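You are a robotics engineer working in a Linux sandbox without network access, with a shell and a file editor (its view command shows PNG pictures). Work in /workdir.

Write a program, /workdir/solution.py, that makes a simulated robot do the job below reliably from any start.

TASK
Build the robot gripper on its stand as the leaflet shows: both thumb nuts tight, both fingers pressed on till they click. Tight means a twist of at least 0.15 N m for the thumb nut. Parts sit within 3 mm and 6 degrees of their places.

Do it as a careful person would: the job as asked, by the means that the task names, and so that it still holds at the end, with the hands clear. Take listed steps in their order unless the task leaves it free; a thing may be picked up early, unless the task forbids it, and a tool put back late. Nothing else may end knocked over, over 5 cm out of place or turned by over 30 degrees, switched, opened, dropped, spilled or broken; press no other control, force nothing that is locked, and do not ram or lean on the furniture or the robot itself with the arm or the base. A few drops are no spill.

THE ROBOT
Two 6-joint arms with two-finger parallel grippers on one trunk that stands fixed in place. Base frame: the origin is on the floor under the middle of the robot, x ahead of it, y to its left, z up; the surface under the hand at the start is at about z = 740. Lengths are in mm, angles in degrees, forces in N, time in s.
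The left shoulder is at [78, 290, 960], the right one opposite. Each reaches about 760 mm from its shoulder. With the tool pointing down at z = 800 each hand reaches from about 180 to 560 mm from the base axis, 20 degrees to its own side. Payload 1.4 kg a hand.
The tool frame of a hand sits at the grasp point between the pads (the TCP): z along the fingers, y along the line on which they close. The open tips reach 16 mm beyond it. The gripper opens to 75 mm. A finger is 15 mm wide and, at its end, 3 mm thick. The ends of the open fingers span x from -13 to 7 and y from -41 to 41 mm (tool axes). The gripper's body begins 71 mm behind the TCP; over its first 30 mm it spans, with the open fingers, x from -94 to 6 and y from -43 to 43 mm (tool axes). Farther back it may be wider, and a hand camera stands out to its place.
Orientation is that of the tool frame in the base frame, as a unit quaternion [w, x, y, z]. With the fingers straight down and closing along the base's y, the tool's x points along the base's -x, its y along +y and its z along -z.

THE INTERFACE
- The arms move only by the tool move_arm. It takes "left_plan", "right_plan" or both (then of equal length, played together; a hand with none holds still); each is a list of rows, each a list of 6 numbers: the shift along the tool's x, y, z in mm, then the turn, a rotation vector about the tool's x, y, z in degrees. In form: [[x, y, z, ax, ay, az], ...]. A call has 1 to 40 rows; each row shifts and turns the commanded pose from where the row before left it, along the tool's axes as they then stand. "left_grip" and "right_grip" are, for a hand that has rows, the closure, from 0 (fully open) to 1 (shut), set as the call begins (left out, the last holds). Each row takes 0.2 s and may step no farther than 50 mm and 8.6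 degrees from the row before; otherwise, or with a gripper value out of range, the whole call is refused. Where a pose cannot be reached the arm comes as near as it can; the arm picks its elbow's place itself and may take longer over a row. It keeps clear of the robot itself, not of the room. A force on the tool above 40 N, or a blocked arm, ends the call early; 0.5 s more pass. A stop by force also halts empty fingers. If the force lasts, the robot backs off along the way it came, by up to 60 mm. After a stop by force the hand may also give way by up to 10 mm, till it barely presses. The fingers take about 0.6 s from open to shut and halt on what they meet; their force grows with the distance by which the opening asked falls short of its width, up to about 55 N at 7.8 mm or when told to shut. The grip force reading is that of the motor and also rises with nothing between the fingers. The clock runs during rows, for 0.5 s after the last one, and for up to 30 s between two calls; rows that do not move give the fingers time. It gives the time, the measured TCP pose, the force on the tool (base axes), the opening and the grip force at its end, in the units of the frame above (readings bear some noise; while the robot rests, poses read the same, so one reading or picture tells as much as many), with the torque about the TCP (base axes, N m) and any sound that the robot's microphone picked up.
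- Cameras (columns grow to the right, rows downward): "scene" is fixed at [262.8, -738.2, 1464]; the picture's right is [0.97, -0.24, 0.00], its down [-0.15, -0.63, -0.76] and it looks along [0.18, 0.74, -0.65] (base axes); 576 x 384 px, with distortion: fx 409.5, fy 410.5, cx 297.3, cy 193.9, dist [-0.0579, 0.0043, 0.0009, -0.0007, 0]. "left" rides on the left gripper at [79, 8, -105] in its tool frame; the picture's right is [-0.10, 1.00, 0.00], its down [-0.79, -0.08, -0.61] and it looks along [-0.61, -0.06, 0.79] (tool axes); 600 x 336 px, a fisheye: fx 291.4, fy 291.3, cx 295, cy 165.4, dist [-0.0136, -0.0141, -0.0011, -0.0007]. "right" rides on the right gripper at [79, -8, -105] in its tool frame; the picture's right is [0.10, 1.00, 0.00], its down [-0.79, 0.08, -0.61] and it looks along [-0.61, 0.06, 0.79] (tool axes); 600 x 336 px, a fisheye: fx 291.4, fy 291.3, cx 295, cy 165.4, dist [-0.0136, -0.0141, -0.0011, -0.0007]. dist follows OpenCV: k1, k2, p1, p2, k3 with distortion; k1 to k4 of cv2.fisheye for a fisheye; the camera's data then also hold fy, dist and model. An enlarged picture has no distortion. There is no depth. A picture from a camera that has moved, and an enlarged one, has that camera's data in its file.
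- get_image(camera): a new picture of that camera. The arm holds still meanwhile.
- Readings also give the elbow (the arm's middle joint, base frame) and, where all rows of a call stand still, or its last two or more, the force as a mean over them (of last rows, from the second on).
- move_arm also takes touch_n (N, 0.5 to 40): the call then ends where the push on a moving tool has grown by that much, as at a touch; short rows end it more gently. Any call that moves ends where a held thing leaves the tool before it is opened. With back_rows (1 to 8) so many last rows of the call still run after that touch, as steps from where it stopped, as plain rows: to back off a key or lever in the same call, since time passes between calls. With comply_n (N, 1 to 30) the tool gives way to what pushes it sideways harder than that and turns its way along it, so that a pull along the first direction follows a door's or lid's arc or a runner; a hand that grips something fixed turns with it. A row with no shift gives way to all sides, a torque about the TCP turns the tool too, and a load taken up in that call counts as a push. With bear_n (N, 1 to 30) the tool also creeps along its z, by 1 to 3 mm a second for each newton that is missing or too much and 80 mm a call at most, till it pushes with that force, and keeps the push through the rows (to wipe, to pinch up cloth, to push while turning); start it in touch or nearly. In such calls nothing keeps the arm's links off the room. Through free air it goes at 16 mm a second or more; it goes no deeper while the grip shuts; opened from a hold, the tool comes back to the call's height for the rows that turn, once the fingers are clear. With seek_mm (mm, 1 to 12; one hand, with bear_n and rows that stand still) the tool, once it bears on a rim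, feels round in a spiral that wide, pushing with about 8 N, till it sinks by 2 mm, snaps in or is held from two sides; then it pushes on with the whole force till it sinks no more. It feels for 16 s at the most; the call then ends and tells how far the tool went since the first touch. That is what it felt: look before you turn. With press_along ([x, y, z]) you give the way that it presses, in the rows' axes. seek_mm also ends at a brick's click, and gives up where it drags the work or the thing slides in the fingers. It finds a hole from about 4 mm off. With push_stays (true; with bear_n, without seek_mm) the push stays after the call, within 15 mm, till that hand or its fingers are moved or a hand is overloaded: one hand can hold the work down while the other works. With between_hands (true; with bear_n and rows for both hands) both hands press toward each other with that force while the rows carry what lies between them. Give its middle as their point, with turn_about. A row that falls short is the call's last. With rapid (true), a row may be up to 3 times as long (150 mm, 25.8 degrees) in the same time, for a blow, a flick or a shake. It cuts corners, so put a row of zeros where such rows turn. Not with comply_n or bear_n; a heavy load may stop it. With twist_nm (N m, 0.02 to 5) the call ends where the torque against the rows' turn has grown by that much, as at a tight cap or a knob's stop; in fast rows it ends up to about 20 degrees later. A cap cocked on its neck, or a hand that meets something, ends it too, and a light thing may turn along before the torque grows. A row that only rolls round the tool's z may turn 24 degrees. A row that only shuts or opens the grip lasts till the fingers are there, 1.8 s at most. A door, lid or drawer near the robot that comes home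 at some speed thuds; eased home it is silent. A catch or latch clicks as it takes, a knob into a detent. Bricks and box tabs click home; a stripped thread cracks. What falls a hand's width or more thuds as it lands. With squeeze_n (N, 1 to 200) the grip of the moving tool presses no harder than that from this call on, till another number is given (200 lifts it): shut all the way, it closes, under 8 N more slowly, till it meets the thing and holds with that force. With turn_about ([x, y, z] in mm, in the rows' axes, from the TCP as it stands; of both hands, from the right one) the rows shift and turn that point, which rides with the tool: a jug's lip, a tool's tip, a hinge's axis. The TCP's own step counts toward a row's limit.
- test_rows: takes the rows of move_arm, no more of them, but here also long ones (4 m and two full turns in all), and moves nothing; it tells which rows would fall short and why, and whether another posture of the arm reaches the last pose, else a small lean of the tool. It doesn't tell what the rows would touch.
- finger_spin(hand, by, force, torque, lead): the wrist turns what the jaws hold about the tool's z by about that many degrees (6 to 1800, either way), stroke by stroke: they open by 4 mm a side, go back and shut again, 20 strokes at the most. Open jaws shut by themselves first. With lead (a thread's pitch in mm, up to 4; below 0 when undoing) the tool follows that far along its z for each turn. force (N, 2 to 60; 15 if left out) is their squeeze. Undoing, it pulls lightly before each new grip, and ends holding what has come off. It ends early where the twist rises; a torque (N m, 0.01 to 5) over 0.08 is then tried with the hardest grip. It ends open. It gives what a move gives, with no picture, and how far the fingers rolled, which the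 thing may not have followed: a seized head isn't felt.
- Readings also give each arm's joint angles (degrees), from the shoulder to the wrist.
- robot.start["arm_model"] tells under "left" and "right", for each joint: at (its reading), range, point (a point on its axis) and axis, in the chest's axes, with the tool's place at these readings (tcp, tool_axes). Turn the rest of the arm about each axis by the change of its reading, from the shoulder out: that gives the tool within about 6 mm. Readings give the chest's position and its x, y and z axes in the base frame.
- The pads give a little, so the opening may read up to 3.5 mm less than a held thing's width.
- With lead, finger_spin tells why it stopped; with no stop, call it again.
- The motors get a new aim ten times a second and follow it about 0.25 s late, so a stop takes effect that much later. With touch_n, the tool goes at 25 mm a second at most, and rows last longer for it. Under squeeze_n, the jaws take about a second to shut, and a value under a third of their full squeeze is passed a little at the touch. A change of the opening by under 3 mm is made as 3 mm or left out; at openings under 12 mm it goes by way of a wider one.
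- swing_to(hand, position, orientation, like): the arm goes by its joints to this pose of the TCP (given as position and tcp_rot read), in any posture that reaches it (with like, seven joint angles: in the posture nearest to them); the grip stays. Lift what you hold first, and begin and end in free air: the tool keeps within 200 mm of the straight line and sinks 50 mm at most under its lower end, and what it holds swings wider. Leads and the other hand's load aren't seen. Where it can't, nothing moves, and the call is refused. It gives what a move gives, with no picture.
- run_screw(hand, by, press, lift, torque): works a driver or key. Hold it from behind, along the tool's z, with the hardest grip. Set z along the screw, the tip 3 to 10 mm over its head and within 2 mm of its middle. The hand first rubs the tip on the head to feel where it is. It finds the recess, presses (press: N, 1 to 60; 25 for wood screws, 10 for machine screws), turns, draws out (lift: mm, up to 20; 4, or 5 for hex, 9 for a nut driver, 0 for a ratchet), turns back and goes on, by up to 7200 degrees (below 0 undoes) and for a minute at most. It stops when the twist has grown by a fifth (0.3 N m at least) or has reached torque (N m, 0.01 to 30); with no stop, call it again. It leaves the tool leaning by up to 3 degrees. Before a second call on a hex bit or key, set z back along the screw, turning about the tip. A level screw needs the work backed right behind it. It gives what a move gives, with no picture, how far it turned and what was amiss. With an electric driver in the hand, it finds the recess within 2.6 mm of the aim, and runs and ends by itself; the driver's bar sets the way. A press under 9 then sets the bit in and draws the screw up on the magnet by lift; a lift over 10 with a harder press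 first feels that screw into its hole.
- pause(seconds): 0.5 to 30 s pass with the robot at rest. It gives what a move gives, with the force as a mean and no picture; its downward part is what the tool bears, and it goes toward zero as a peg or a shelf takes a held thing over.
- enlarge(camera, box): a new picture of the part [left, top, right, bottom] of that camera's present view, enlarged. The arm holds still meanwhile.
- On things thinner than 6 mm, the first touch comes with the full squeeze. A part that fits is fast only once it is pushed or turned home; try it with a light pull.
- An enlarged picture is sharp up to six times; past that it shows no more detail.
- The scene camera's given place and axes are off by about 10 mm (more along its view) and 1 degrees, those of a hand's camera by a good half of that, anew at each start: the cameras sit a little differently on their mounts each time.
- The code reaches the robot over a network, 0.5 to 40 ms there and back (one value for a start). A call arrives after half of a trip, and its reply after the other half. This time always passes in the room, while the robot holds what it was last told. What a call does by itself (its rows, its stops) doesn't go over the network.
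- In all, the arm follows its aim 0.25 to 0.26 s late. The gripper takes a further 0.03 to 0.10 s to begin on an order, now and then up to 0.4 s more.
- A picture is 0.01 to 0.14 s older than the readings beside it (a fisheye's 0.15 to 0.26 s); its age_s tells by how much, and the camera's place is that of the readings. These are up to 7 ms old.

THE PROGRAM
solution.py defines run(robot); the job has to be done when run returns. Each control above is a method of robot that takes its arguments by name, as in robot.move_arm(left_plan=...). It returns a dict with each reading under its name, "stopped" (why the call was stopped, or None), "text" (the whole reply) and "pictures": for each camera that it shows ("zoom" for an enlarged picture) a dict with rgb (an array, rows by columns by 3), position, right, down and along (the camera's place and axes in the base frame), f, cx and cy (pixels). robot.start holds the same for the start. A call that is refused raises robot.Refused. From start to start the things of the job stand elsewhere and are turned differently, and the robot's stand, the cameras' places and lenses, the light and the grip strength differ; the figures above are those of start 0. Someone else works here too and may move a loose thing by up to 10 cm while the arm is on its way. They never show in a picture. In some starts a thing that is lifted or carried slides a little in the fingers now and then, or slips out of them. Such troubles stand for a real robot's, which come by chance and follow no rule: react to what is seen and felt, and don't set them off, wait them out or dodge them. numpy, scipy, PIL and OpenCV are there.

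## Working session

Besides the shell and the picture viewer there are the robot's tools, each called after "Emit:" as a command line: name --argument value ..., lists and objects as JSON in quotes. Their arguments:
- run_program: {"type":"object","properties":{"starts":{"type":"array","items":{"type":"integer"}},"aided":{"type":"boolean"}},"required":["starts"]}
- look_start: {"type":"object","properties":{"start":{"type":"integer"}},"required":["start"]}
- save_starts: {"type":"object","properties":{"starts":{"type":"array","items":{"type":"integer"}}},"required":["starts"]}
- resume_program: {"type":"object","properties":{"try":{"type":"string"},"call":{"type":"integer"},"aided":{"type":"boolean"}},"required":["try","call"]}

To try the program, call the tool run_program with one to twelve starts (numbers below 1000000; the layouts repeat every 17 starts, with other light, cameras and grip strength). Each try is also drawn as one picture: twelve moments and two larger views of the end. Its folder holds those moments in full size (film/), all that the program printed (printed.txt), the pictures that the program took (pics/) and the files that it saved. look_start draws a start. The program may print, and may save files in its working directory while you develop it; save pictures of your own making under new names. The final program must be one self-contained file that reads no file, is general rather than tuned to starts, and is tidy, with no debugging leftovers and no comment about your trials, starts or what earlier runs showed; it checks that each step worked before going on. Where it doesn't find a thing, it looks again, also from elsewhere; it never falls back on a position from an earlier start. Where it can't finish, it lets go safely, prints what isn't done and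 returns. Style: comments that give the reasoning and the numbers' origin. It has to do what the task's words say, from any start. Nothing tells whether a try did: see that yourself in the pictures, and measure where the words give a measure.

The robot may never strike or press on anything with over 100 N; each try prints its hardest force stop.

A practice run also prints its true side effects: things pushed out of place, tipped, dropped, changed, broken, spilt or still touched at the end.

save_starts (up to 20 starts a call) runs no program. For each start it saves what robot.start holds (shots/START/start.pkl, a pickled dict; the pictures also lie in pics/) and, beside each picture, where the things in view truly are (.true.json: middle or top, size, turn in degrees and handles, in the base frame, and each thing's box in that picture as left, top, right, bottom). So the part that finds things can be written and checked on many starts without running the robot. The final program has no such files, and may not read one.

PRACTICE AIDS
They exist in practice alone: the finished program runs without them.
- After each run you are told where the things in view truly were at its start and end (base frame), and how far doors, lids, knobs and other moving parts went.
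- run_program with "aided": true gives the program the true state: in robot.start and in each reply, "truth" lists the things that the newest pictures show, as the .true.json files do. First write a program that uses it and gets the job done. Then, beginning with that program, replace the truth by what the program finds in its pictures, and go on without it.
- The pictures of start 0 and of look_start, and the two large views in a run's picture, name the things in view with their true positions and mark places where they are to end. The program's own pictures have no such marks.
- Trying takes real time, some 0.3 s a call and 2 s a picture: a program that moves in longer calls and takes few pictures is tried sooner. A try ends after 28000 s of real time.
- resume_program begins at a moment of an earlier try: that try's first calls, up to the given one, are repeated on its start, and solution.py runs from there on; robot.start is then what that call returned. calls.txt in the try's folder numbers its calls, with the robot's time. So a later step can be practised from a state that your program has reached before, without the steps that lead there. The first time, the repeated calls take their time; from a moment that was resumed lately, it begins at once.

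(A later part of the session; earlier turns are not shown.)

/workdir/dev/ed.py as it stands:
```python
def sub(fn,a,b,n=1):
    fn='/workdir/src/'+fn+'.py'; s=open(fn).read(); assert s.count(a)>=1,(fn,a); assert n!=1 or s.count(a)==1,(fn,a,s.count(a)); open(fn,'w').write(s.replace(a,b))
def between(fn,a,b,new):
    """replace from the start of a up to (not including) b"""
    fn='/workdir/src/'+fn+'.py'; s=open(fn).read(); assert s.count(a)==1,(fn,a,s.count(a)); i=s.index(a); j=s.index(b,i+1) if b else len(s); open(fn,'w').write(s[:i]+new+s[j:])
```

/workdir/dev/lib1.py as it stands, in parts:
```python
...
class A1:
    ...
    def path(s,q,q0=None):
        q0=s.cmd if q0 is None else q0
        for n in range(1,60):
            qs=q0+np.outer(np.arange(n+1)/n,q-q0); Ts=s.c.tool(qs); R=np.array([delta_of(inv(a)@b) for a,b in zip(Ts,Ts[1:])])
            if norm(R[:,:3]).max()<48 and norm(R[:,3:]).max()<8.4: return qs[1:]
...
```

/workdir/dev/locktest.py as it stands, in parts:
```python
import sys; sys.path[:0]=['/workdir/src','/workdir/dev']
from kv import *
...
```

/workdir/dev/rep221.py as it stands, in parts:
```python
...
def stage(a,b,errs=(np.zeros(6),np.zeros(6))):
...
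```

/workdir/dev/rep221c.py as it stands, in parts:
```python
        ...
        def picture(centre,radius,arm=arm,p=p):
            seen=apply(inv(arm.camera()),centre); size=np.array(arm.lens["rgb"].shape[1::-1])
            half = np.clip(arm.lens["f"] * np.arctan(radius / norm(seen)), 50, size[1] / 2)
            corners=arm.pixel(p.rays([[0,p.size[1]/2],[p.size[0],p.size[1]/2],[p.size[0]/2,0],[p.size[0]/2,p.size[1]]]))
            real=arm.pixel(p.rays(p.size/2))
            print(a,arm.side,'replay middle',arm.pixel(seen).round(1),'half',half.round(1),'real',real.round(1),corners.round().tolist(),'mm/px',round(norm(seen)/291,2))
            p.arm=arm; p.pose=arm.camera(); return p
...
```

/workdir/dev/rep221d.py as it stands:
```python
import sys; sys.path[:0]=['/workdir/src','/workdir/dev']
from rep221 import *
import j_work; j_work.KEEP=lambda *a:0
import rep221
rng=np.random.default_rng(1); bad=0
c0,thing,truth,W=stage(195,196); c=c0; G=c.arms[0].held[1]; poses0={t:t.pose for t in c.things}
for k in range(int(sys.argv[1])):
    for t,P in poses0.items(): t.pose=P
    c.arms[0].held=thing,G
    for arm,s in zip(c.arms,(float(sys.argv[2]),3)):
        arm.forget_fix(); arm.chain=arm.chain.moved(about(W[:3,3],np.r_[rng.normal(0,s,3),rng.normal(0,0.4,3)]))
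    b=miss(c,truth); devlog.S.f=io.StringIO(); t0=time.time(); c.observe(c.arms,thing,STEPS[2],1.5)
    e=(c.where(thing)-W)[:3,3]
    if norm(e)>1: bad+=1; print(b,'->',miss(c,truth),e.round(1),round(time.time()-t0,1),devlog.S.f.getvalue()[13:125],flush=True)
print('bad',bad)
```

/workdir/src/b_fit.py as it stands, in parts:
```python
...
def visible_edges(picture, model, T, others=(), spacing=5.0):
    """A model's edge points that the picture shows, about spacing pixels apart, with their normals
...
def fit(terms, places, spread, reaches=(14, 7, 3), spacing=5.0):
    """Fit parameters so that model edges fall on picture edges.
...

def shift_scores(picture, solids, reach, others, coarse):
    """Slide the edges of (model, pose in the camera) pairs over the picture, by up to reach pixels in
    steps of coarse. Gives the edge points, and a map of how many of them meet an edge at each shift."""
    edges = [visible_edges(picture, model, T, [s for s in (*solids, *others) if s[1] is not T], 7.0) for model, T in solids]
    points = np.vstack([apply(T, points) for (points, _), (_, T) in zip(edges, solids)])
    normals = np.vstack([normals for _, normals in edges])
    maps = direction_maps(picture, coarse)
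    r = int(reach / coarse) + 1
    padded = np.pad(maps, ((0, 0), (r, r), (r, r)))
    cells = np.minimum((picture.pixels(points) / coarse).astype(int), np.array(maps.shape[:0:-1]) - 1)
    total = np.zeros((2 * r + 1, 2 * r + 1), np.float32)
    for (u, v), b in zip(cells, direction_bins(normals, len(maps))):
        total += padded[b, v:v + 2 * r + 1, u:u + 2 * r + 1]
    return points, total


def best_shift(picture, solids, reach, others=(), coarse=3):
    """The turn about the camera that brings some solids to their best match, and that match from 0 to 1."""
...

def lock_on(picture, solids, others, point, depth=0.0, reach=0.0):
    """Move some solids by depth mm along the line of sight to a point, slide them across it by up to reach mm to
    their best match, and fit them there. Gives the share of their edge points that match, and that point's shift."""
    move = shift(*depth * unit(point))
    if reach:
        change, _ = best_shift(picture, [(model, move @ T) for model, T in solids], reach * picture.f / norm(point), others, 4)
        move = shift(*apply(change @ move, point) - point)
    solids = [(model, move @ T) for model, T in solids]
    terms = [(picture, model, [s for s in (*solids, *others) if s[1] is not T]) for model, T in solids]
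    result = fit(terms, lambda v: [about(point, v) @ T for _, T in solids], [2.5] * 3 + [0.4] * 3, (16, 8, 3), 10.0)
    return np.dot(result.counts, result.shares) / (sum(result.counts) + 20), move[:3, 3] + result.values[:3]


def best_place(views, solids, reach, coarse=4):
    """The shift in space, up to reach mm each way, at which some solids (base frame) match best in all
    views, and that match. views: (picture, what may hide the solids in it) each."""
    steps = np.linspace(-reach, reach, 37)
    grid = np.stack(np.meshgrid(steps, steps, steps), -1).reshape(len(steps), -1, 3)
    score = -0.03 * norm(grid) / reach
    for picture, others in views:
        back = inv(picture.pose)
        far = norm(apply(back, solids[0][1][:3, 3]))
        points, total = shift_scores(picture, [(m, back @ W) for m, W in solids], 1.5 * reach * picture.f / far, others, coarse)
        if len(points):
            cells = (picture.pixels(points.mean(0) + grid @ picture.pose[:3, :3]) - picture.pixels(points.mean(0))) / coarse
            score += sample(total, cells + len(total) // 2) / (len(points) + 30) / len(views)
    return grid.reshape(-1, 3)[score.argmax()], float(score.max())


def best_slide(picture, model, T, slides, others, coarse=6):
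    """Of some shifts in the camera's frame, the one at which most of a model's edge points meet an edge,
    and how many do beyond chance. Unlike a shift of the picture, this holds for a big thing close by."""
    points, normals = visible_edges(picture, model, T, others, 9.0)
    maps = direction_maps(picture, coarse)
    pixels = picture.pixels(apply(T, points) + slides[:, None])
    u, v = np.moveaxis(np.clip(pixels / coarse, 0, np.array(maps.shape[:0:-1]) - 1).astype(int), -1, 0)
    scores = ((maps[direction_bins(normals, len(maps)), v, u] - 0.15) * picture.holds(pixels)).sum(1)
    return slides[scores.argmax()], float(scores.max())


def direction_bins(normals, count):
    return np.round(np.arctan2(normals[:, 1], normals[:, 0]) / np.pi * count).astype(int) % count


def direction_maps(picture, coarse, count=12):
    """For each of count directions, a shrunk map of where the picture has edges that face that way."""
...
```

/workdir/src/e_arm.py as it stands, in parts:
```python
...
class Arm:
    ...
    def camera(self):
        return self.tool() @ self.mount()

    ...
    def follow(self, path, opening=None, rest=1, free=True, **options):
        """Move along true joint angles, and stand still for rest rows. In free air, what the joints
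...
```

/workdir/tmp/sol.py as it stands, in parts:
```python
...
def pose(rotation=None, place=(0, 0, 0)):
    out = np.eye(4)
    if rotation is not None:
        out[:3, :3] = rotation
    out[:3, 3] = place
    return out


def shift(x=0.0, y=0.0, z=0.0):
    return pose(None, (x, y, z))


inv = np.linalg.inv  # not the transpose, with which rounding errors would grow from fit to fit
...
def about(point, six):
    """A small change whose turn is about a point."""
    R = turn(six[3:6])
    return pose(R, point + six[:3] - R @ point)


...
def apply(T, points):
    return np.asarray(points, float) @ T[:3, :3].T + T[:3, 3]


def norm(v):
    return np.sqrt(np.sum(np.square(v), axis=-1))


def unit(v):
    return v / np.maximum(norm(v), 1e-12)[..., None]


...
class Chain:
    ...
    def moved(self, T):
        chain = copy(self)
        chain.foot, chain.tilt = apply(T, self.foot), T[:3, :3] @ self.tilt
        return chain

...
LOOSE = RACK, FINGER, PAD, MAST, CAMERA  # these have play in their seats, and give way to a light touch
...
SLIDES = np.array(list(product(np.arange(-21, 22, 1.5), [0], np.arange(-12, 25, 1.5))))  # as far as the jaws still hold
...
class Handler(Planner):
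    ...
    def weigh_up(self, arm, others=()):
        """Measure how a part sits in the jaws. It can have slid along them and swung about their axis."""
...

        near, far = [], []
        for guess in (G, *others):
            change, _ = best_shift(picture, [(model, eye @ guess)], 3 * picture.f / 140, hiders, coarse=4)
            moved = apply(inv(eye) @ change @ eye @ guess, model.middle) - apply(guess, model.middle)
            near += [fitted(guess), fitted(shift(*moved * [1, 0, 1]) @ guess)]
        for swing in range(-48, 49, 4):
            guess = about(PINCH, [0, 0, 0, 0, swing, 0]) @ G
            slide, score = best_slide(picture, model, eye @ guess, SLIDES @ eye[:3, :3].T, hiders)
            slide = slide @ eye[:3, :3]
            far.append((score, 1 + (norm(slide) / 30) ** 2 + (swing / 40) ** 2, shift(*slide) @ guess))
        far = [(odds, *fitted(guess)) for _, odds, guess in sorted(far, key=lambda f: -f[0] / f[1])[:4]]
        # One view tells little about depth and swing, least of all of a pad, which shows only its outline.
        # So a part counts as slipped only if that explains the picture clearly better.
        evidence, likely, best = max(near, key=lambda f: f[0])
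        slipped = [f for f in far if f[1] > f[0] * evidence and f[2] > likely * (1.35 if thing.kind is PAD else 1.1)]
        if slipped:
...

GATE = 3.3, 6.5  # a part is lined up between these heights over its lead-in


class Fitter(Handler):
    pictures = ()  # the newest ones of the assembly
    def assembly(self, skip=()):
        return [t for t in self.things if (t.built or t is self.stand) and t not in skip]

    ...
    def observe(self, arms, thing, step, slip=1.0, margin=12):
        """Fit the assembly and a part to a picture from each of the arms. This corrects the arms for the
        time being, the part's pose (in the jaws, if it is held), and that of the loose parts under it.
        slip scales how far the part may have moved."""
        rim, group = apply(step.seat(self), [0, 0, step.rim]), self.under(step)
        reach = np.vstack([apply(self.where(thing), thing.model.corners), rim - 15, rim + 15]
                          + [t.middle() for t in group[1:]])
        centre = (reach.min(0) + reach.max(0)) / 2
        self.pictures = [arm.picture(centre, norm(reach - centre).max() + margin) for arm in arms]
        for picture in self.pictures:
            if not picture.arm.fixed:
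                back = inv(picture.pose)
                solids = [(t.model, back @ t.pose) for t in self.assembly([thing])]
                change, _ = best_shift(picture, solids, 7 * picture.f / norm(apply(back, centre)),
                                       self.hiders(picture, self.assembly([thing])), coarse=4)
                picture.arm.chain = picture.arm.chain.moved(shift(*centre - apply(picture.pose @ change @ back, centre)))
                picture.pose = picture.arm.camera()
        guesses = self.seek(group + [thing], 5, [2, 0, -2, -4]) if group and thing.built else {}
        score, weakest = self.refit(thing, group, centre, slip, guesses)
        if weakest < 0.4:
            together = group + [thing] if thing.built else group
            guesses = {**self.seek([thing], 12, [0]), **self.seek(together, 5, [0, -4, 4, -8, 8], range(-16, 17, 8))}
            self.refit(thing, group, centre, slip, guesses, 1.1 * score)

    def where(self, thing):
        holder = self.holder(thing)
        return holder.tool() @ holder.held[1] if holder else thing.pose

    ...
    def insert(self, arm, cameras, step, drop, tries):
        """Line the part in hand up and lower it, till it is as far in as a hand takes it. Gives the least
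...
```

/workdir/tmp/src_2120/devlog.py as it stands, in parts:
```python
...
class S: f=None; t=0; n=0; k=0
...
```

```bash
cd /workdir && cat src/g_look.py
```

```text
from f_space import *
from scipy.optimize import least_squares


# ----------------------------------------------------------------------------------------------
# Looking: where to put a camera, finding the stand, and learning the arms' errors from it.
# ----------------------------------------------------------------------------------------------

def lock_on(picture, model, guesses, reach, hiders, spread):
    """A model's pose in the camera from rough guesses: slide each over the picture, fit the best ones."""
    slid = sorted(((*best_shift(picture, [(model, T)], reach, hiders), T) for T in guesses), key=lambda s: -s[1])
    found = []
    for change, _, T in slid[:3]:
        result = fit([(picture, model, hiders)], lambda v: [change @ T @ delta(v)], spread)
        found.append((change @ T @ delta(result.values), result))
    return max(found, key=lambda f: f[1].share)


def on_plane(picture, pixels, height):
    """Where the lines of sight through pixels meet a level plane (base frame)."""
    rays = picture.rays(pixels) @ picture.pose[:3, :3].T
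    return picture.pose[:3, 3] + rays * ((height - picture.pose[2, 3]) / np.minimum(rays[..., 2:], -1e-3))


class Sight(Room):
    def __init__(self, robot):
        super().__init__(robot)
        self.stand = None
        self.sightings = []  # (arm, joints, slack, stand's pose in the camera, weight matrix)
        self.jaw_sightings = []  # (arm, tool's pose in the camera, weight matrix)

    def viewpoints(self, arm, target, distance, elevation, aside=(-8, 8), above=(6, 16), count=3000):
        """Reachable joint angles that point the camera at a target, with each one's camera place.

        The target is put above the picture's middle by some degrees, where the jaws don't hide it."""
        draw = lambda span: self.random.uniform(*span, count)
        to = target - arm.chain.foot
        # At no pitch and roll the camera looks level, and upside down as it does on a hand that hangs.
        level = np.array([[0.0, 0, 1], [1, 0, 0], [0, 1, 0]])
        gaze = spin(2, np.degrees(np.arctan2(to[1], to[0])) + draw((-100, 100))) @ spin(1, draw(elevation))
        axes = gaze @ spin(0, draw((-35, 35))) @ level @ spin(0, -draw(above)) @ spin(1, draw(aside))
        places = target - gaze[:, :, 0] * draw(distance)[:, None]
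        q = arm.chain.joints(poses(axes, places) @ inv(arm.mount()))
        good = arm.margin(q) > 5
        return q[good], places[good]

    def go_first(self, arm, candidates, costs, accept=None, tries=250):
        """Go to the cheapest joint angles that are free, acceptable and have a way to them."""
        ways = 0
        for k in np.argsort(costs)[:tries]:
            q = candidates[k]
            if self.gap(arm, q, alone=True) < 25 or (arm.twin.held and self.arms_gap(arm, q) < 40):
                continue
            if accept is None or accept(q):
                try:
                    self.travel(arm, q, rest=2)
                    return True
                except Halt:
                    ways += 1
                    if ways == 4 or arm.lost_aim:
                        break
        return False

    def effort(self, arm, q):
        """Roughly the seconds of travel to joint angles, and more if the other arm has to move away."""
        crowded = norm(arm.chain.tool(q)[..., :3, 3] - arm.twin.tool()[:3, 3]) < 260
        return np.abs((q - arm.joints()) * [10, 10, 8, 5, 5, 5]).max(-1) / 200 + 2.0 * crowded

    def look_at(self, arm, target, radius, distance, elevation):
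        """A picture of a place from the nearest free viewpoint, or None."""
        q, _ = self.viewpoints(arm, target, distance, elevation)
        return arm.picture(target, radius) if self.go_first(arm, q, self.effort(arm, q)) else None

    # The stand -------------------------------------------------------------------------------

    def find_stand(self):
        """The stand is the one big blue thing. Until it is found, the hands stay 230 mm over the table,
        clear of its 115 mm studs, and short of the leaflet."""
        for x, y, pitch in ((290, 130, 0), (330, 250, 12), (260, 60, 15), (380, 330, 0)):
            for arm in self.arms:
                side = -arm.chain.sign
                tool = pose(rot_z(-25 * side) @ rot_y(180 - pitch), (x, y * side, self.table + 250))
                self.travel(arm, arm.chain.joints(tool), OPEN, rest=2)
                picture = arm.picture(apply(arm.camera(), [0, 0, 100.0]), 1e3)
                if self.spot_stand(picture):
                    return
        raise Halt("the stand is nowhere to be seen")

    def spot_stand(self, picture):
        blue = picture.tints["navy"].astype(np.uint8)
        _, _, boxes, middles = cv2.connectedComponentsWithStats(cv2.dilate(blue, np.ones((9, 9), np.uint8)))
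        for k in 1 + np.argsort(-boxes[1:, 4])[:2]:
            place = on_plane(picture, middles[k], self.table)
            guesses = [inv(picture.pose) @ pose(rot_z(a), place) for a in range(0, 360, 6)]
            T, result = lock_on(picture, STAND, guesses, 0.15 * picture.f, [picture.hand], [30] * 3 + [5] * 3)
            if result.share > 0.45 and result.counts[0] > 80:
                seen = picture.pose @ T
                self.stand = Thing(None, pose(rot_z(heading(seen)), (*seen[:2, 3], self.table + FEET)), STAND)
                self.things.append(self.stand)
                self.note_stand(picture, T, result)
                return True
        return False

    def note_stand(self, picture, T, result):
        # The arm's pose repeats to about 0.6 mm and 0.1 degrees, however sharp the picture is.
        doubt = result.covariance + np.diag(np.repeat([0.6, 0.1], 3) ** 2)
        self.sightings.append((picture.arm, picture.read, picture.slack, T, np.linalg.inv(np.linalg.cholesky(doubt))))
        self.adjust()

    def see_jaws(self, arm):
        """The jaws in the hand's own camera tie that camera to the tool."""
        picture = arm.picture(arm.tool()[:3, 3], 70)
        model, T = picture.hand
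        slid = best_shift(picture, [picture.hand], 0.12 * picture.f)[0] @ T
        T = pose(T[:3, :3], slid[:3, 3])
        result = fit([(picture, model, ())], lambda v: [T @ delta(v)], [4] * 3 + [0.8] * 3, reaches=(14, 10, 6, 3))
        if result.share > 0.35:
            doubt = result.covariance + np.diag(np.repeat([0.3, 0.4], 3) ** 2)
            self.jaw_sightings.append((arm, T @ delta(result.values), np.linalg.inv(np.linalg.cholesky(doubt))))

    def adjust(self):
        """Find the errors of both arms, and the stand's place, that explain all sightings best."""
        guess = self.stand.pose
        count = len(USUAL_ERRORS)

        def unpack(v):
            errors = {arm: USUAL_ERRORS + ERROR_SPREAD * v[k * count:][:count] for k, arm in enumerate(self.arms)}
            x, y, z, a = v[-4:]
            return errors, pose(rot_z(heading(guess) + 5 * a), (guess[0, 3] + 50 * x, guess[1, 3] + 50 * y, 740 + FEET + 0.7 * z))

        def misses(v):
            errors, stand = unpack(v)
            out = [v]
            for arm in self.arms:
                mount = arm.mount(errors[arm])
                own = [s for s in self.sightings if s[0] is arm]
                if own:
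                    q, slack = np.array([s[1] for s in own]), np.array([s[2] for s in own])
                    cameras = arm.true_chain(errors[arm]).tool(q + arm.bias(q, slack, errors[arm])) @ mount
                    out += [s[4] @ delta_of(inv(camera @ s[3]) @ stand) for s, camera in zip(own, cameras)]
                out += [weight @ delta_of(inv(mount @ T)) for a, T, weight in self.jaw_sightings if a is arm]
            return np.concatenate(out)

        start = np.r_[np.concatenate([(arm.errors - USUAL_ERRORS) / ERROR_SPREAD for arm in self.arms]), np.zeros(4)]
        errors, self.stand.pose = unpack(least_squares(misses, start, loss="soft_l1", f_scale=2.5, max_nfev=15).x)
        self.table = self.stand.pose[2, 3] - FEET
        for arm in self.arms:
            arm.errors = errors[arm]
            arm.forget_fix()

    def calibrate(self, views=5):
        """The readings put a hand several degrees from where it is, so each arm looks at the stand from
        postures as unlike as possible. The first views are from far off, while the errors are unknown."""
        for arm in self.arms:
            self.see_jaws(arm)
        for arm in self.arms:
            visited = []
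            for _ in range(2 * views):
                known = sum(s[0] is arm for s in self.sightings)
                if known >= views:
                    break
                target = apply(self.stand.pose, [0, -10, 45.0])
                q, _ = self.viewpoints(arm, target, (330, 420) if known < 2 else (230, 400),
                                       (40, 75) if known < 2 else (22, 85), aside=(-20, 20), above=(4, 18))
                tips = arm.chain.tool(q)[:, :3, 3]
                high = (tips[:, 2] > self.table + (190 if known < 2 else 125)) & (tips[:, 0] < target[0] + 30)
                q = q[high]
                novelty = np.min([norm((q - v) * [2, 1, 1, 1, 1, 0.6]) for v in visited or [arm.joints()]], 0)
                if not self.go_first(arm, q, -novelty if visited else novelty):
                    continue
                visited.append(arm.joints())
                picture = arm.picture(target, 130 if known < 2 else 100)
                T = inv(picture.pose) @ self.stand.pose
                guesses = [T @ pose(rot_z(a)) for a in ((0, -3, 3, -6, 6) if known < 3 else (0,))]
                T, result = lock_on(picture, STAND, guesses, (0.2 if known < 3 else 0.06) * picture.f,
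                                    [picture.hand], [15] * 3 + [3] * 3)
                if result.share > 0.45 and result.counts[0] > 100:
                    self.note_stand(picture, T, result)
            if sum(s[0] is arm for s in self.sightings) < 3:
                raise Halt("the %s camera can't make out the stand" % arm.side)
            self.see_jaws(arm)
            self.adjust()
```

```bash
cd /workdir && sed -i 's/^def lock_on(picture, solids, others, point/def register(picture, solids, others, point/' src/b_fit.py && sed -i 's/lock_on/register/g' dev/locktest.py && cat > dev/lockstat.py <<'EOF'
import numpy as np,re
L=open('/workdir/tmp/lock.txt').read().splitlines()
a=np.array([[float(x) for x in re.findall(r'[\d.]+',l[8:])] for l in L])
n,d,s0,m0,s1,e1,s2,e2,wm,t0,t1=a.T
print(len(a),'times',t0.mean(),t1.mean())
print('right share pct',np.percentile(s0,[0,1,5,10,25,50]).round(2),'count',np.percentile(n,[0,1,5,25,50]))
print('wrong share pct',np.percentile(s1[e1>3],[50,90,99,100]).round(2),(e1>3).mean())
print('recovered',(e2<2).mean(),'false jump',(wm>1.15*s0).mean())
for l,r in zip(L,a):
    if r[7]>2 or r[8]>0.9*r[2]: print(l)
EOF
OMP_NUM_THREADS=1 timeout 400 python dev/locktest.py 0 300 > tmp/lock.txt; python dev/lockstat.py; grep -v dear tmp/move1.txt
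```

```text
300 times 0.05006666666666666 0.5614666666666667
right share pct [0.22 0.43 0.53 0.58 0.62 0.68] count [ 16.    42.85  80.9  203.5  379.  ]
wrong share pct [0.19 0.4  0.61 0.64] 0.9733333333333334
recovered 0.8566666666666667 false jump 0.006666666666666667
deck     n 44 d 137 right 0.43 0.2 off 0.18 9.0 wide 0.43 6.8 wrongmax 0.43 t 0.03 0.28
capacito n 835 d 313 right 0.61 1.6 off 0.21 16.6 wide 0.61 2.4 wrongmax 0.42 t 0.04 0.33
finger_p n 61 d 259 right 0.57 0.6 off 0.10 9.4 wide 0.58 0.5 wrongmax 0.55 t 0.04 0.40
finger_p n 123 d 146 right 0.62 0.8 off 0.12 8.5 wide 0.66 4.1 wrongmax 0.66 t 0.04 0.43
shell    n 168 d 139 right 0.62 0.1 off 0.18 11.1 wide 0.31 5.3 wrongmax 0.31 t 0.03 0.29
shell    n 216 d 147 right 0.73 0.1 off 0.27 14.1 wide 0.40 6.1 wrongmax 0.40 t 0.03 0.34
finger   n 193 d 330 right 0.53 0.7 off 0.20 9.5 wide 0.52 1.5 wrongmax 0.49 t 0.06 0.80
camera   n 364 d 133 right 0.85 0.3 off 0.38 14.0 wide 0.58 13.9 wrongmax 0.58 t 0.07 1.04
finger   n 127 d 148 right 0.63 1.1 off 0.18 11.2 wide 0.16 30.9 wrongmax 0.18 t 0.05 0.85
finger_p n 226 d 150 right 0.67 0.1 off 0.09 16.8 wide 0.23 9.8 wrongmax 0.23 t 0.06 0.79
finger_p n 65 d 264 right 0.50 1.2 off 0.04 9.6 wide 0.49 2.6 wrongmax 0.42 t 0.05 0.57
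camera   n 372 d 140 right 0.75 0.7 off 0.05 17.4 wide 0.35 15.6 wrongmax 0.35 t 0.07 0.87
mast     n 255 d 294 right 0.64 0.2 off 0.18 13.6 wide 0.61 0.4 wrongmax 0.59 t 0.06 0.87
thumb_nu n 256 d 196 right 0.79 2.1 off 0.16 14.4 wide 0.77 2.4 wrongmax 0.53 t 0.04 0.50
mast     n 386 d 358 right 0.72 0.2 off 0.26 8.4 wide 0.71 3.0 wrongmax 0.71 t 0.07 0.89
finger_p n 172 d 376 right 0.69 1.1 off 0.50 18.3 wide 0.70 3.4 wrongmax 0.65 t 0.06 0.59
thumb_nu n 395 d 140 right 0.74 0.1 off 0.27 9.2 wide 0.74 0.2 wrongmax 0.70 t 0.06 0.69
capacito n 907 d 294 right 0.60 0.1 off 0.12 14.2 wide 0.59 0.8 wrongmax 0.57 t 0.04 0.33
thumb_nu n 226 d 193 right 0.85 0.3 off 0.06 9.6 wide 0.83 3.5 wrongmax 0.83 t 0.04 0.51
shell    n 108 d 128 right 0.60 0.8 off 0.17 14.5 wide 0.22 12.4 wrongmax 0.22 t 0.04 0.30
shell    n 168 d 141 right 0.67 0.8 off 0.21 13.4 wide 0.39 10.0 wrongmax 0.39 t 0.03 0.29
finger_p n 113 d 136 right 0.65 0.8 off 0.09 17.5 wide 0.41 3.1 wrongmax 0.34 t 0.05 0.68
deck     n 58 d 126 right 0.53 0.2 off 0.27 12.5 wide 0.30 15.1 wrongmax 0.30 t 0.03 0.31
finger_p n 70 d 141 right 0.67 0.9 off 0.06 12.4 wide 0.61 4.3 wrongmax 0.61 t 0.03 0.23
capacito n 699 d 142 right 0.70 0.0 off 0.09 17.4 wide 0.23 21.8 wrongmax 0.23 t 0.03 0.31
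mast     n 342 d 269 right 0.65 0.5 off 0.21 5.0 wide 0.65 0.7 wrongmax 0.59 t 0.06 0.81
pinion   n 653 d 139 right 0.72 0.1 off 0.21 16.9 wide 0.46 5.6 wrongmax 0.46 t 0.05 0.63
finger_p n 148 d 320 right 0.72 0.4 off 0.20 7.2 wide 0.71 0.4 wrongmax 0.66 t 0.04 0.43
deck     n 28 d 142 right 0.44 0.2 off 0.50 12.3 wide 0.56 5.1 wrongmax 0.56 t 0.03 0.30
mast     n 401 d 296 right 0.64 0.1 off 0.23 7.8 wide 0.64 2.8 wrongmax 0.60 t 0.06 0.79
thumb_nu n 347 d 285 right 0.71 0.1 off 0.38 15.8 wide 0.71 0.0 wrongmax 0.67 t 0.05 0.60
finger_p n 102 d 321 right 0.54 0.3 off 0.09 14.1 wide 0.11 18.3 wrongmax 0.11 t 0.05 0.52
deck     n 102 d 138 right 0.58 0.2 off 0.12 11.3 wide 0.40 2.3 wrongmax 0.39 t 0.03 0.33
thumb_nu n 220 d 283 right 0.57 0.1 off 0.15 9.9 wide 0.61 0.7 wrongmax 0.57 t 0.05 0.66
finger   n 65 d 141 right 0.46 0.7 off 0.04 15.9 wide 0.34 9.6 wrongmax 0.34 t 0.05 0.72
finger   n 188 d 151 right 0.57 0.5 off 0.14 17.8 wide 0.13 30.3 wrongmax 0.14 t 0.05 0.91
mast     n 259 d 307 right 0.64 0.6 off 0.08 13.5 wide 0.63 1.7 wrongmax 0.61 t 0.06 0.76
finger_p n 82 d 144 right 0.61 0.3 off 0.15 12.7 wide 0.23 17.6 wrongmax 0.23 t 0.06 0.67
finger_p n 60 d 146 right 0.58 0.2 off 0.20 9.0 wide 0.59 3.9 wrongmax 0.59 t 0.05 0.68
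finger_p n 101 d 356 right 0.63 0.5 off 0.23 9.1 wide 0.65 2.5 wrongmax 0.60 t 0.04 0.37
finger_p n 254 d 134 right 0.75 0.1 off 0.11 14.2 wide 0.34 18.1 wrongmax 0.34 t 0.06 0.78
shell    n 27 d 150 right 0.22 0.9 off 0.18 12.2 wide 0.29 24.1 wrongmax 0.29 t 0.02 0.18
camera   n 304 d 331 right 0.77 0.9 off 0.32 11.3 wide 0.45 9.7 wrongmax 0.45 t 0.06 0.87
thumb_nu n 245 d 317 right 0.59 0.0 off 0.22 10.9 wide 0.58 0.2 wrongmax 0.56 t 0.05 0.69
finger_p n 91 d 314 right 0.58 0.8 off 0.28 10.6 wide 0.65 4.3 wrongmax 0.65 t 0.05 0.69
shell    n 16 d 131 right 0.25 0.3 off 0.08 8.5 wide 0.28 10.2 wrongmax 0.28 t 0.02 0.17
capacito n 815 d 312 right 0.67 0.1 off 0.18 14.9 wide 0.66 0.2 wrongmax 0.62 t 0.04 0.32
deck     n 43 d 148 right 0.42 0.4 off 0.17 16.0 wide 0.44 2.1 wrongmax 0.28 t 0.03 0.29
finger_p n 81 d 144 right 0.51 0.4 off 0.12 14.7 wide 0.26 11.3 wrongmax 0.26 t 0.06 0.81
finger_p n 63 d 281 right 0.48 0.5 off 0.12 9.9 wide 0.48 1.0 wrongmax 0.44 t 0.05 0.51
finger_p n 92 d 347 right 0.62 0.7 off 0.16 9.8 wide 0.63 3.1 wrongmax 0.60 t 0.04 0.38
finger_p n 192 d 358 right 0.61 0.5 off 0.19 6.2 wide 0.64 2.9 wrongmax 0.64 t 0.06 0.65
cover    n 128 d 140 right 0.57 0.2 off 0.42 8.1 wide 0.42 8.1 wrongmax 0.42 t 0.05 0.43
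054_start170 total 67 19
054_start171 total 58 19
051_start121 total 61 22
054_start173 total 66 18
054_start174 total 65 14
058_start226 total 58 20
051_start125 total 51 27
054_start177 total 64 21
054_start178 total 55 15
054_start179 total 53 18
054_start180 total 56 12
054_start181 total 48 15
052_start131 FAIL motor@[248, 112, 768]/0.62 0 stand [415. -94.] gap 10
052_start131 total 58 20
054_start183 FAIL thumb nut@[700, 126, 749]/0.90 0 stand [516.   5.] gap 10
054_start183 total 63 20
052_start133 total 62 16
054_start185 total 65 12
054_start186 total 69 17
```

```bash
cd /workdir && cat > tmp/e3.py <<'EOF'
import sys; sys.path.insert(0,'/workdir/dev')
from ed import *
s=open('/workdir/src/b_fit.py').read()
a=s.index('def register('); b=s.index('def best_place(')
s=s[:a]+s[b:]
s=s.replace('''def shift_scores(picture, solids, reach, others, coarse):
    """Slide the edges of (model, pose in the camera) pairs over the picture, by up to reach pixels in
    steps of coarse. Gives the edge points, and a map of how many of them meet an edge at each shift."""
    edges = [visible_edges(picture, model, T, [s for s in (*solids, *others) if s[1] is not T], 7.0) for model, T in solids]
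    points = np.vstack([apply(T, points) for (points, _), (_, T) in zip(edges, solids)])
    normals = np.vstack([normals for _, normals in edges])
''','''def joint_edges(picture, solids, others, spacing):
    """The visible edge points of (model, pose in the camera) pairs, in the camera's frame, and their normals."""
    edges = [visible_edges(picture, model, T, [s for s in (*solids, *others) if s[1] is not T], spacing) for model, T in solids]
    return np.vstack([apply(T, points) for (points, _), (_, T) in zip(edges, solids)]), np.vstack([n for _, n in edges])


def shift_scores(picture, solids, reach, others, coarse):
    """Slide the edges of some solids over the picture, by up to reach pixels in steps of coarse.
    Gives the edge points, and a map of how many of them meet an edge at each shift."""
    points, normals = joint_edges(picture, solids, others, 7.0)
''')
s=s.replace('''def best_slide(picture, model, T, slides, others, coarse=6):
    """Of some shifts in the camera's frame, the one at which most of a model's edge points meet an edge,
    and how many do beyond chance. Unlike a shift of the picture, this holds for a big thing close by."""
    points, normals = visible_edges(picture, model, T, others, 9.0)
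    maps = direction_maps(picture, coarse)
    pixels = picture.pixels(apply(T, points) + slides[:, None])
''','''def best_slide(picture, solids, slides, others, spacing=9.0, coarse=6):
    """Of some shifts in the camera's frame, the one at which most of the solids' edge points meet an edge,
    and how many do beyond chance. Unlike a shift of the picture, this holds for a big thing close by."""
    points, normals = joint_edges(picture, solids, others, spacing)
    maps = direction_maps(picture, coarse)
    pixels = picture.pixels(points + slides[:, None])
''')
s=s.replace('''def direction_bins(normals, count):''','''def register(picture, solids, others, point, slide):
    """Fit some solids as one, from a slide in the camera's frame on. Gives the share of their edge points
    that match, less where they are too few to tell, and the shift of a point among them."""
    solids = [(model, shift(*slide) @ T) for model, T in solids]
    terms = [(picture, model, [s for s in (*solids, *others) if s[1] is not T]) for model, T in solids]
    result = fit(terms, lambda v: [about(point + slide, v) @ T for _, T in solids], [2.5] * 3 + [0.4] * 3, (16, 8, 3), 10.0)
    return np.dot(result.counts, result.shares) / (sum(result.counts) + 30), slide + result.values[:3]


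def direction_bins(normals, count):''')
open('/workdir/src/b_fit.py','w').write(s)
sub('j_work','best_slide(picture, model, eye @ guess, SLIDES @ eye[:3, :3].T, hiders)','best_slide(picture, [(model, eye @ guess)], SLIDES @ eye[:3, :3].T, hiders)')
EOF
python tmp/e3.py; python - <<'EOF'
s=open('/workdir/dev/locktest.py').read()
s=s.replace("register(p,steady,others,point)","register(p,steady,others,point,np.zeros(3))").replace("register(p,off,others,point+e)","register(p,off,others,point+e,np.zeros(3))")
s=s.replace("wide=[register(p,off,others,point+e,d,18) for d in (0,-6,6,-12,12)]","wide=[register(p,off,others,point+e,best_slide(p,off,GRID@np.array([X,Y,unit(point+e)]),others,float(sys.argv[3]),int(sys.argv[4]))[0])]")
s=s.replace("known={","st=float(sys.argv[5]); GRID=np.array(list(product(np.arange(-18,18.1,st),np.arange(-18,18.1,st),np.arange(-16,16.1,float(sys.argv[6])))))\nknown={")
open('/workdir/dev/locktest.py','w').write(s)
EOF
(OMP_NUM_THREADS=1 timeout 400 python dev/locktest.py 0 300 20 6 1.2 4 > tmp/lockA.txt &  OMP_NUM_THREADS=1 timeout 400 python dev/locktest.py 0 300 20 8 1.5 3.2 > tmp/lockB.txt; wait); for k in A B; do cp tmp/lock$k.txt tmp/lock.txt; python dev/lockstat.py | head -4; done;  python dev/lockstat.py | awk '$12+0>0 && $13>3.5'
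```

```text
300 times 0.05263333333333333 0.33199999999999996
right share pct [0.18 0.36 0.5  0.54 0.6  0.66] count [ 16.    42.85  80.9  203.5  379.  ]
wrong share pct [0.19 0.39 0.6  0.63] 0.9733333333333334
recovered 0.87 false jump 0.01
300 times 0.05283333333333333 0.3029
right share pct [0.18 0.36 0.5  0.54 0.6  0.66] count [ 16.    42.85  80.9  203.5  379.  ]
wrong share pct [0.19 0.39 0.6  0.63] 0.9733333333333334
recovered 0.8533333333333334 false jump 0.006666666666666667
right share pct [0.18 0.36 0.5  0.54 0.6  0.66] count [ 16.    42.85  80.9  203.5  379.  ]
```

```bash
cd /workdir && cp tmp/lockA.txt tmp/lock.txt; python - <<'EOF'
import numpy as np,re
L=open('/workdir/tmp/lock.txt').read().splitlines()
a=np.array([[float(x) for x in re.findall(r'[\d.]+',l[8:])] for l in L])
n,d,s0,m0,s1,e1,s2,e2,wm,t0,t1=a.T
for l,r in zip(L,a):
    if r[7]>3.5 or r[8]>r[2]+0.05: print(l)
print((e2<3.5).mean())
EOF
```

```text
deck     n 44 d 137 right 0.38 0.2 off 0.16 9.0 wide 0.18 9.7 wrongmax 0.18 t 0.03 0.14
thumb_nu n 174 d 144 right 0.70 0.3 off 0.05 13.7 wide 0.53 9.6 wrongmax 0.53 t 0.04 0.22
deck     n 195 d 144 right 0.57 0.5 off 0.28 10.0 wide 0.30 8.9 wrongmax 0.30 t 0.03 0.21
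finger   n 125 d 141 right 0.57 0.2 off 0.14 10.9 wide 0.31 16.4 wrongmax 0.31 t 0.06 0.27
finger_p n 61 d 259 right 0.51 0.6 off 0.09 9.4 wide 0.42 8.8 wrongmax 0.42 t 0.04 0.16
finger_p n 66 d 314 right 0.41 0.2 off 0.08 15.4 wide 0.19 17.9 wrongmax 0.19 t 0.05 0.25
shell    n 216 d 147 right 0.70 0.1 off 0.26 14.1 wide 0.44 4.3 wrongmax 0.44 t 0.03 0.21
finger   n 193 d 330 right 0.51 0.7 off 0.18 9.5 wide 0.48 5.7 wrongmax 0.48 t 0.07 0.32
camera   n 364 d 133 right 0.83 0.3 off 0.37 14.0 wide 0.56 15.5 wrongmax 0.56 t 0.07 0.40
finger   n 127 d 148 right 0.59 1.1 off 0.17 11.2 wide 0.19 28.2 wrongmax 0.19 t 0.06 0.34
finger_p n 123 d 313 right 0.60 0.0 off 0.20 11.5 wide 0.33 19.6 wrongmax 0.33 t 0.04 0.18
shell    n 108 d 128 right 0.56 0.8 off 0.16 14.5 wide 0.52 7.2 wrongmax 0.52 t 0.04 0.15
shell    n 168 d 141 right 0.63 0.8 off 0.20 13.4 wide 0.41 10.0 wrongmax 0.41 t 0.03 0.19
finger_p n 70 d 141 right 0.60 0.9 off 0.05 12.4 wide 0.56 5.7 wrongmax 0.56 t 0.03 0.13
thumb_nu n 132 d 140 right 0.64 0.0 off 0.30 12.4 wide 0.60 3.9 wrongmax 0.60 t 0.04 0.19
deck     n 28 d 142 right 0.36 0.2 off 0.42 12.3 wide 0.41 10.0 wrongmax 0.42 t 0.03 0.14
finger_p n 102 d 321 right 0.50 0.3 off 0.08 14.1 wide 0.06 19.0 wrongmax 0.08 t 0.05 0.18
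finger_p n 60 d 144 right 0.41 0.7 off 0.04 13.3 wide 0.37 8.2 wrongmax 0.37 t 0.05 0.32
finger   n 65 d 141 right 0.41 0.7 off 0.03 15.9 wide 0.28 12.5 wrongmax 0.28 t 0.06 0.34
finger   n 188 d 151 right 0.54 0.5 off 0.13 17.8 wide 0.17 28.1 wrongmax 0.17 t 0.06 0.34
camera   n 417 d 131 right 0.72 0.6 off 0.14 13.4 wide 0.58 10.3 wrongmax 0.58 t 0.07 0.37
finger_p n 82 d 144 right 0.55 0.3 off 0.13 12.7 wide 0.17 18.7 wrongmax 0.17 t 0.07 0.26
finger_p n 101 d 356 right 0.58 0.5 off 0.20 9.1 wide 0.52 8.7 wrongmax 0.52 t 0.04 0.14
shell    n 27 d 150 right 0.18 0.9 off 0.15 12.2 wide 0.22 8.2 wrongmax 0.22 t 0.02 0.12
cover    n 181 d 145 right 0.63 0.4 off 0.30 8.8 wide 0.38 10.3 wrongmax 0.38 t 0.05 0.25
shell    n 16 d 131 right 0.19 0.3 off 0.06 8.5 wide 0.23 20.8 wrongmax 0.23 t 0.02 0.09
deck     n 43 d 148 right 0.36 0.4 off 0.14 16.0 wide 0.14 16.0 wrongmax 0.14 t 0.03 0.11
shell    n 187 d 141 right 0.66 0.3 off 0.46 12.9 wide 0.47 5.1 wrongmax 0.47 t 0.03 0.18
finger_p n 63 d 281 right 0.43 0.5 off 0.10 9.9 wide 0.36 5.7 wrongmax 0.36 t 0.05 0.18
cover    n 128 d 140 right 0.54 0.2 off 0.39 8.1 wide 0.39 8.1 wrongmax 0.39 t 0.05 0.19
0.9
```

```bash
cd /workdir && cat > tmp/e4.py <<'EOF'
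import sys; sys.path.insert(0,'/workdir/dev')
from ed import *
sub('j_work','''        for picture in self.pictures:
            if not picture.arm.fixed:
                back = inv(picture.pose)
                solids = [(t.model, back @ t.pose) for t in self.assembly([thing])]
                change, _ = best_shift(picture, solids, 7 * picture.f / norm(apply(back, centre)),
                                       self.hiders(picture, self.assembly([thing])), coarse=4)
                picture.arm.chain = picture.arm.chain.moved(shift(*centre - apply(picture.pose @ change @ back, centre)))
                picture.pose = picture.arm.camera()
''','''        for picture in self.pictures:
            self.take_bearings(picture, self.assembly([thing]), centre)
''')
sub('j_work','''    def where(self, thing):''','''    def take_bearings(self, picture, things, centre):
        """Shift an arm so that some things lie in its picture near enough to their places for a fit to follow."""
        arm = picture.arm
        view = lambda some: (picture, [(t.model, inv(picture.pose) @ t.pose) for t in some], self.hiders(picture, some))

        def correct(slide):
            arm.chain, arm.fixed = arm.chain.moved(shift(*-picture.pose[:3, :3] @ slide)), False
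            picture.pose = arm.camera()

        point = apply(inv(picture.pose), centre)
        if not arm.fixed:
            _, solids, hiders = view(things)
            correct(apply(best_shift(picture, solids, 7 * picture.f / norm(point), hiders, coarse=4)[0], point) - point)
        # The stand has many parallel edges. On the right ones about two thirds of the points match, on wrong ones under half.
        _, solids, hiders = steady = view([t for t in things if t.kind not in LOOSE])
        share, _ = register(*steady, point, np.zeros(3))
        if share < 0.52:
            slide, _ = best_slide(picture, solids, ASTRAY @ np.array([X, Y, unit(point)]), hiders, spacing=20.0)
            better, slide = register(*steady, point, slide)
            LOG('  bearings', arm.side, share, better, slide, 'ASTRAY' * int(better > max(share + 0.1, 0.42)))  # dev
            if better > max(share + 0.1, 0.42):
                correct(slide)

    def where(self, thing):''')
sub('j_work','''GATE = 3.3, 6.5  # a part is lined up between these heights over its lead-in
''','''GATE = 3.3, 6.5  # a part is lined up between these heights over its lead-in
# Shifts across a view and along it, to three times the usual error of an arm's model.
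ASTRAY = np.array(list(product(np.linspace(-18, 18, 31), np.linspace(-18, 18, 31), np.linspace(-16, 16, 9))))
''')
EOF
python tmp/e4.py; python - <<'EOF'
import sys; sys.path.insert(0,'/workdir/dev')
from ed import *
sub('j_work','''        view = lambda some: (picture, [(t.model, inv(picture.pose) @ t.pose) for t in some], self.hiders(picture, some))
''','''        view = lambda some: ([(t.model, inv(picture.pose) @ t.pose) for t in some], self.hiders(picture, some))
''')
sub('j_work','''            _, solids, hiders = view(things)''','''            solids, hiders = view(things)''')
sub('j_work','''        _, solids, hiders = steady = view([t for t in things if t.kind not in LOOSE])
        share, _ = register(*steady, point, np.zeros(3))''','''        solids, hiders = view([t for t in things if t.kind not in LOOSE])
        share, _ = register(picture, solids, hiders, point, np.zeros(3))''')
sub('j_work','register(*steady, point, slide)','register(picture, solids, hiders, point, slide)')
EOF
(OMP_NUM_THREADS=1 python dev/rep221d.py 120 5.5 > tmp/a.txt & OMP_NUM_THREADS=1 python dev/rep221d.py 60 8 > tmp/b.txt; wait); cut -c1-230 tmp/a.txt tmp/b.txt
```

```text
[array([ -6. , -10.2,  -8.4]), array([ 1.2, -1.7,  1.3])] -> [array([-1.8, -5.9, -9.5]), array([-0.5, -0.2,  0.1])] [-0.8 -5.6 -8. ] 0.4  observe 4.4 [driv:160/0.56 stand:1100/0.46 moto:69/0.08 driv:77/0.17 stand:820/0.68 capa:80/
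[array([ 6.8, -6.2, -4.7]), array([-4.7,  5.1, -3. ])] -> [array([-0. , -0.1, -0.1]), array([-0.4, -0.3,  0.2])] [ 0.4 -0.9  0.2] 0.2  observe 5.6 [driv:151/0.60 stand:1119/0.62 moto:72/0.86 driv:73/0.48 stand:823/0.68 capa:80/0.6
bad 2
bad 0
```

```bash
cd /workdir && python - <<'EOF'
import sys; sys.path.insert(0,'/workdir/dev')
from ed import *
s=open('/workdir/src/j_work.py').read()
a=s.index("        share, _ = register(picture"); b=s.index("    def where(self, thing):")
s=s[:a]+'''        share, slide = register(picture, solids, hiders, point, np.zeros(3))
        if share < 0.52:
            start, _ = best_slide(picture, solids, ASTRAY @ np.array([X, Y, unit(point)]), hiders, spacing=20.0)
            better, farther = register(picture, solids, hiders, point, start)
            LOG('  bearings', arm.side, share, better, farther)  # dev
            if better > share + 0.1:
                share, slide = better, farther
        if share > 0.42 and norm(slide) > 3:
            LOG('  ASTRAY', arm.side, arm.fixed, share, slide)  # dev
            correct(slide)

'''+s[b:]
open('/workdir/src/j_work.py','w').write(s)
EOF
(OMP_NUM_THREADS=1 python dev/rep221d.py 120 5.5 > tmp/a.txt & OMP_NUM_THREADS=1 python dev/rep221d.py 90 8 > tmp/b.txt; wait); cut -c1-230 tmp/a.txt tmp/b.txt; python - <<'EOF'
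import numpy as np,re
L=open('/workdir/tmp/lockA.txt').read().splitlines()
a=np.array([[float(x) for x in re.findall(r'[\d.]+',l[8:])] for l in L])
n,d,s0,m0,s1,e1,s2,e2,wm,t0,t1=a.T
print(np.percentile(m0,[50,90,99,100]), (s0<0.52).mean())
EOF
```

```text
bad 0
bad 0
[0.2 0.7 1.6 2.8] 0.06333333333333334
```

```bash
cd /workdir && cat > dev/rep221e.py <<'EOF'
import sys; sys.path[:0]=['/workdir/src','/workdir/dev']
from rep221 import *
import j_work; j_work.KEEP=lambda *a:0
c,thing,truth,W=stage(195,196); devlog.S.f=sys.stdout
arm=c.arms[0]; G=arm.held[1]; c.weigh_up(arm)
arm.held=thing,shift(9,0,-6)@G; c.weigh_up(arm)
EOF
python dev/rep221e.py; python dev/build.py tmp/sol.py && python dev/lint.py tmp/sol.py && cp tmp/sol.py solution.py && cp tmp/sol.py tmp/sol_060.py && cp -r src tmp/src_2232; diff tmp/sol_057.py solution.py
```

```text
   0    0.0  in hand 0.60 [-0.59 -0.01  0.44  0.15 -1.53 -0.  ] 33.00 
   0    0.0  in hand 0.52 [-7.21  0.59  2.16  0.25 -3.86  0.02] 33.00 slipped
3140 lines; longest 130
466a467,472
> def joint_edges(picture, solids, others, spacing):
>     """The visible edge points of (model, pose in the camera) pairs, in the camera's frame, and their normals."""
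>     edges = [visible_edges(picture, model, T, [s for s in (*solids, *others) if s[1] is not T], spacing) for model, T in solids]
>     return np.vstack([apply(T, points) for (points, _), (_, T) in zip(edges, solids)]), np.vstack([n for _, n in edges])
> 
> 
468,472c474,476
<     """Slide the edges of (model, pose in the camera) pairs over the picture, by up to reach pixels in
<     steps of coarse. Gives the edge points, and a map of how many of them meet an edge at each shift."""
<     edges = [visible_edges(picture, model, T, [s for s in (*solids, *others) if s[1] is not T], 7.0) for model, T in solids]
<     points = np.vstack([apply(T, points) for (points, _), (_, T) in zip(edges, solids)])
<     normals = np.vstack([normals for _, normals in edges])
---
>     """Slide the edges of some solids over the picture, by up to reach pixels in steps of coarse.
>     Gives the edge points, and a map of how many of them meet an edge at each shift."""
>     points, normals = joint_edges(picture, solids, others, 7.0)
510,511c514,515
< def best_slide(picture, model, T, slides, others, coarse=6):
<     """Of some shifts in the camera's frame, the one at which most of a model's edge points meet an edge,
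---
> def best_slide(picture, solids, slides, others, spacing=9.0, coarse=6):
>     """Of some shifts in the camera's frame, the one at which most of the solids' edge points meet an edge,
513c517
<     points, normals = visible_edges(picture, model, T, others, 9.0)
---
>     points, normals = joint_edges(picture, solids, others, spacing)
515c519
<     pixels = picture.pixels(apply(T, points) + slides[:, None])
---
>     pixels = picture.pixels(points + slides[:, None])
520a525,533
> def register(picture, solids, others, point, slide):
>     """Fit some solids as one, from a slide in the camera's frame on. Gives the share of their edge points
>     that match, less where they are too few to tell, and the shift of a point among them."""
>     solids = [(model, shift(*slide) @ T) for model, T in solids]
>     terms = [(picture, model, [s for s in (*solids, *others) if s[1] is not T]) for model, T in solids]
>     result = fit(terms, lambda v: [about(point + slide, v) @ T for _, T in solids], [2.5] * 3 + [0.4] * 3, (16, 8, 3), 10.0)
>     return np.dot(result.counts, result.shares) / (sum(result.counts) + 30), slide + result.values[:3]
> 
> 
848c861
< # this corner of the shoulder beam (x, lowest z, highest z) match what test_rows tells, to about 12 mm.
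---
> # this corner of the shoulder beam (x, y to either side, lowest z, highest z) match what test_rows tells, to about 12 mm.
850c863
< GUARD_BEAM = 171, 800, 864
---
> GUARD_BEAM = 171, 445, 800, 864
952,954c965,966
<         front, low, high = GUARD_BEAM
<         past = np.abs(balls[..., 2] - (low + high) / 2) - (high - low) / 2
<         beam = np.hypot(np.maximum(balls[..., 0] - front, 0), np.maximum(past, 0))
---
>         front, end, low, high = GUARD_BEAM
>         beam = norm(balls - np.clip(balls, [-np.inf, -end, low], [front, end, high]))
2299c2311
<             slide, score = best_slide(picture, model, eye @ guess, SLIDES @ eye[:3, :3].T, hiders)
---
>             slide, score = best_slide(picture, [(model, eye @ guess)], SLIDES @ eye[:3, :3].T, hiders)
2381a2394,2395
> # Shifts across a view and along it, to three times the usual error of an arm's model.
> ASTRAY = np.array(list(product(np.linspace(-18, 18, 31), np.linspace(-18, 18, 31), np.linspace(-16, 16, 9))))
2452,2458c2466
<             if not picture.arm.fixed:
<                 back = inv(picture.pose)
<                 solids = [(t.model, back @ t.pose) for t in self.assembly([thing])]
<                 change, _ = best_shift(picture, solids, 7 * picture.f / norm(apply(back, centre)),
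<                                        self.hiders(picture, self.assembly([thing])), coarse=4)
<                 picture.arm.chain = picture.arm.chain.moved(shift(*centre - apply(picture.pose @ change @ back, centre)))
<                 picture.pose = picture.arm.camera()
---
>             self.take_bearings(picture, self.assembly([thing]), centre)
2464a2473,2496
> 
>     def take_bearings(self, picture, things, centre):
>         """Shift an arm so that some things lie in its picture near enough to their places for a fit to follow."""
>         arm = picture.arm
>         view = lambda some: ([(t.model, inv(picture.pose) @ t.pose) for t in some], self.hiders(picture, some))
> 
>         def correct(slide):
>             arm.chain, arm.fixed = arm.chain.moved(shift(*-picture.pose[:3, :3] @ slide)), False
>             picture.pose = arm.camera()
> 
>         point = apply(inv(picture.pose), centre)
>         if not arm.fixed:
>             solids, hiders = view(things)
>             correct(apply(best_shift(picture, solids, 7 * picture.f / norm(point), hiders, coarse=4)[0], point) - point)
>         # The stand has many parallel edges. On the right ones about two thirds of the points match, on wrong ones under half.
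>         solids, hiders = view([t for t in things if t.kind not in LOOSE])
>         share, slide = register(picture, solids, hiders, point, np.zeros(3))
>         if share < 0.52:
>             start, _ = best_slide(picture, solids, ASTRAY @ np.array([X, Y, unit(point)]), hiders, spacing=20.0)
>             better, farther = register(picture, solids, hiders, point, start)
>             if better > share + 0.1:
>                 share, slide = better, farther
>         if share > 0.42 and norm(slide) > 3:
>             correct(slide)
```

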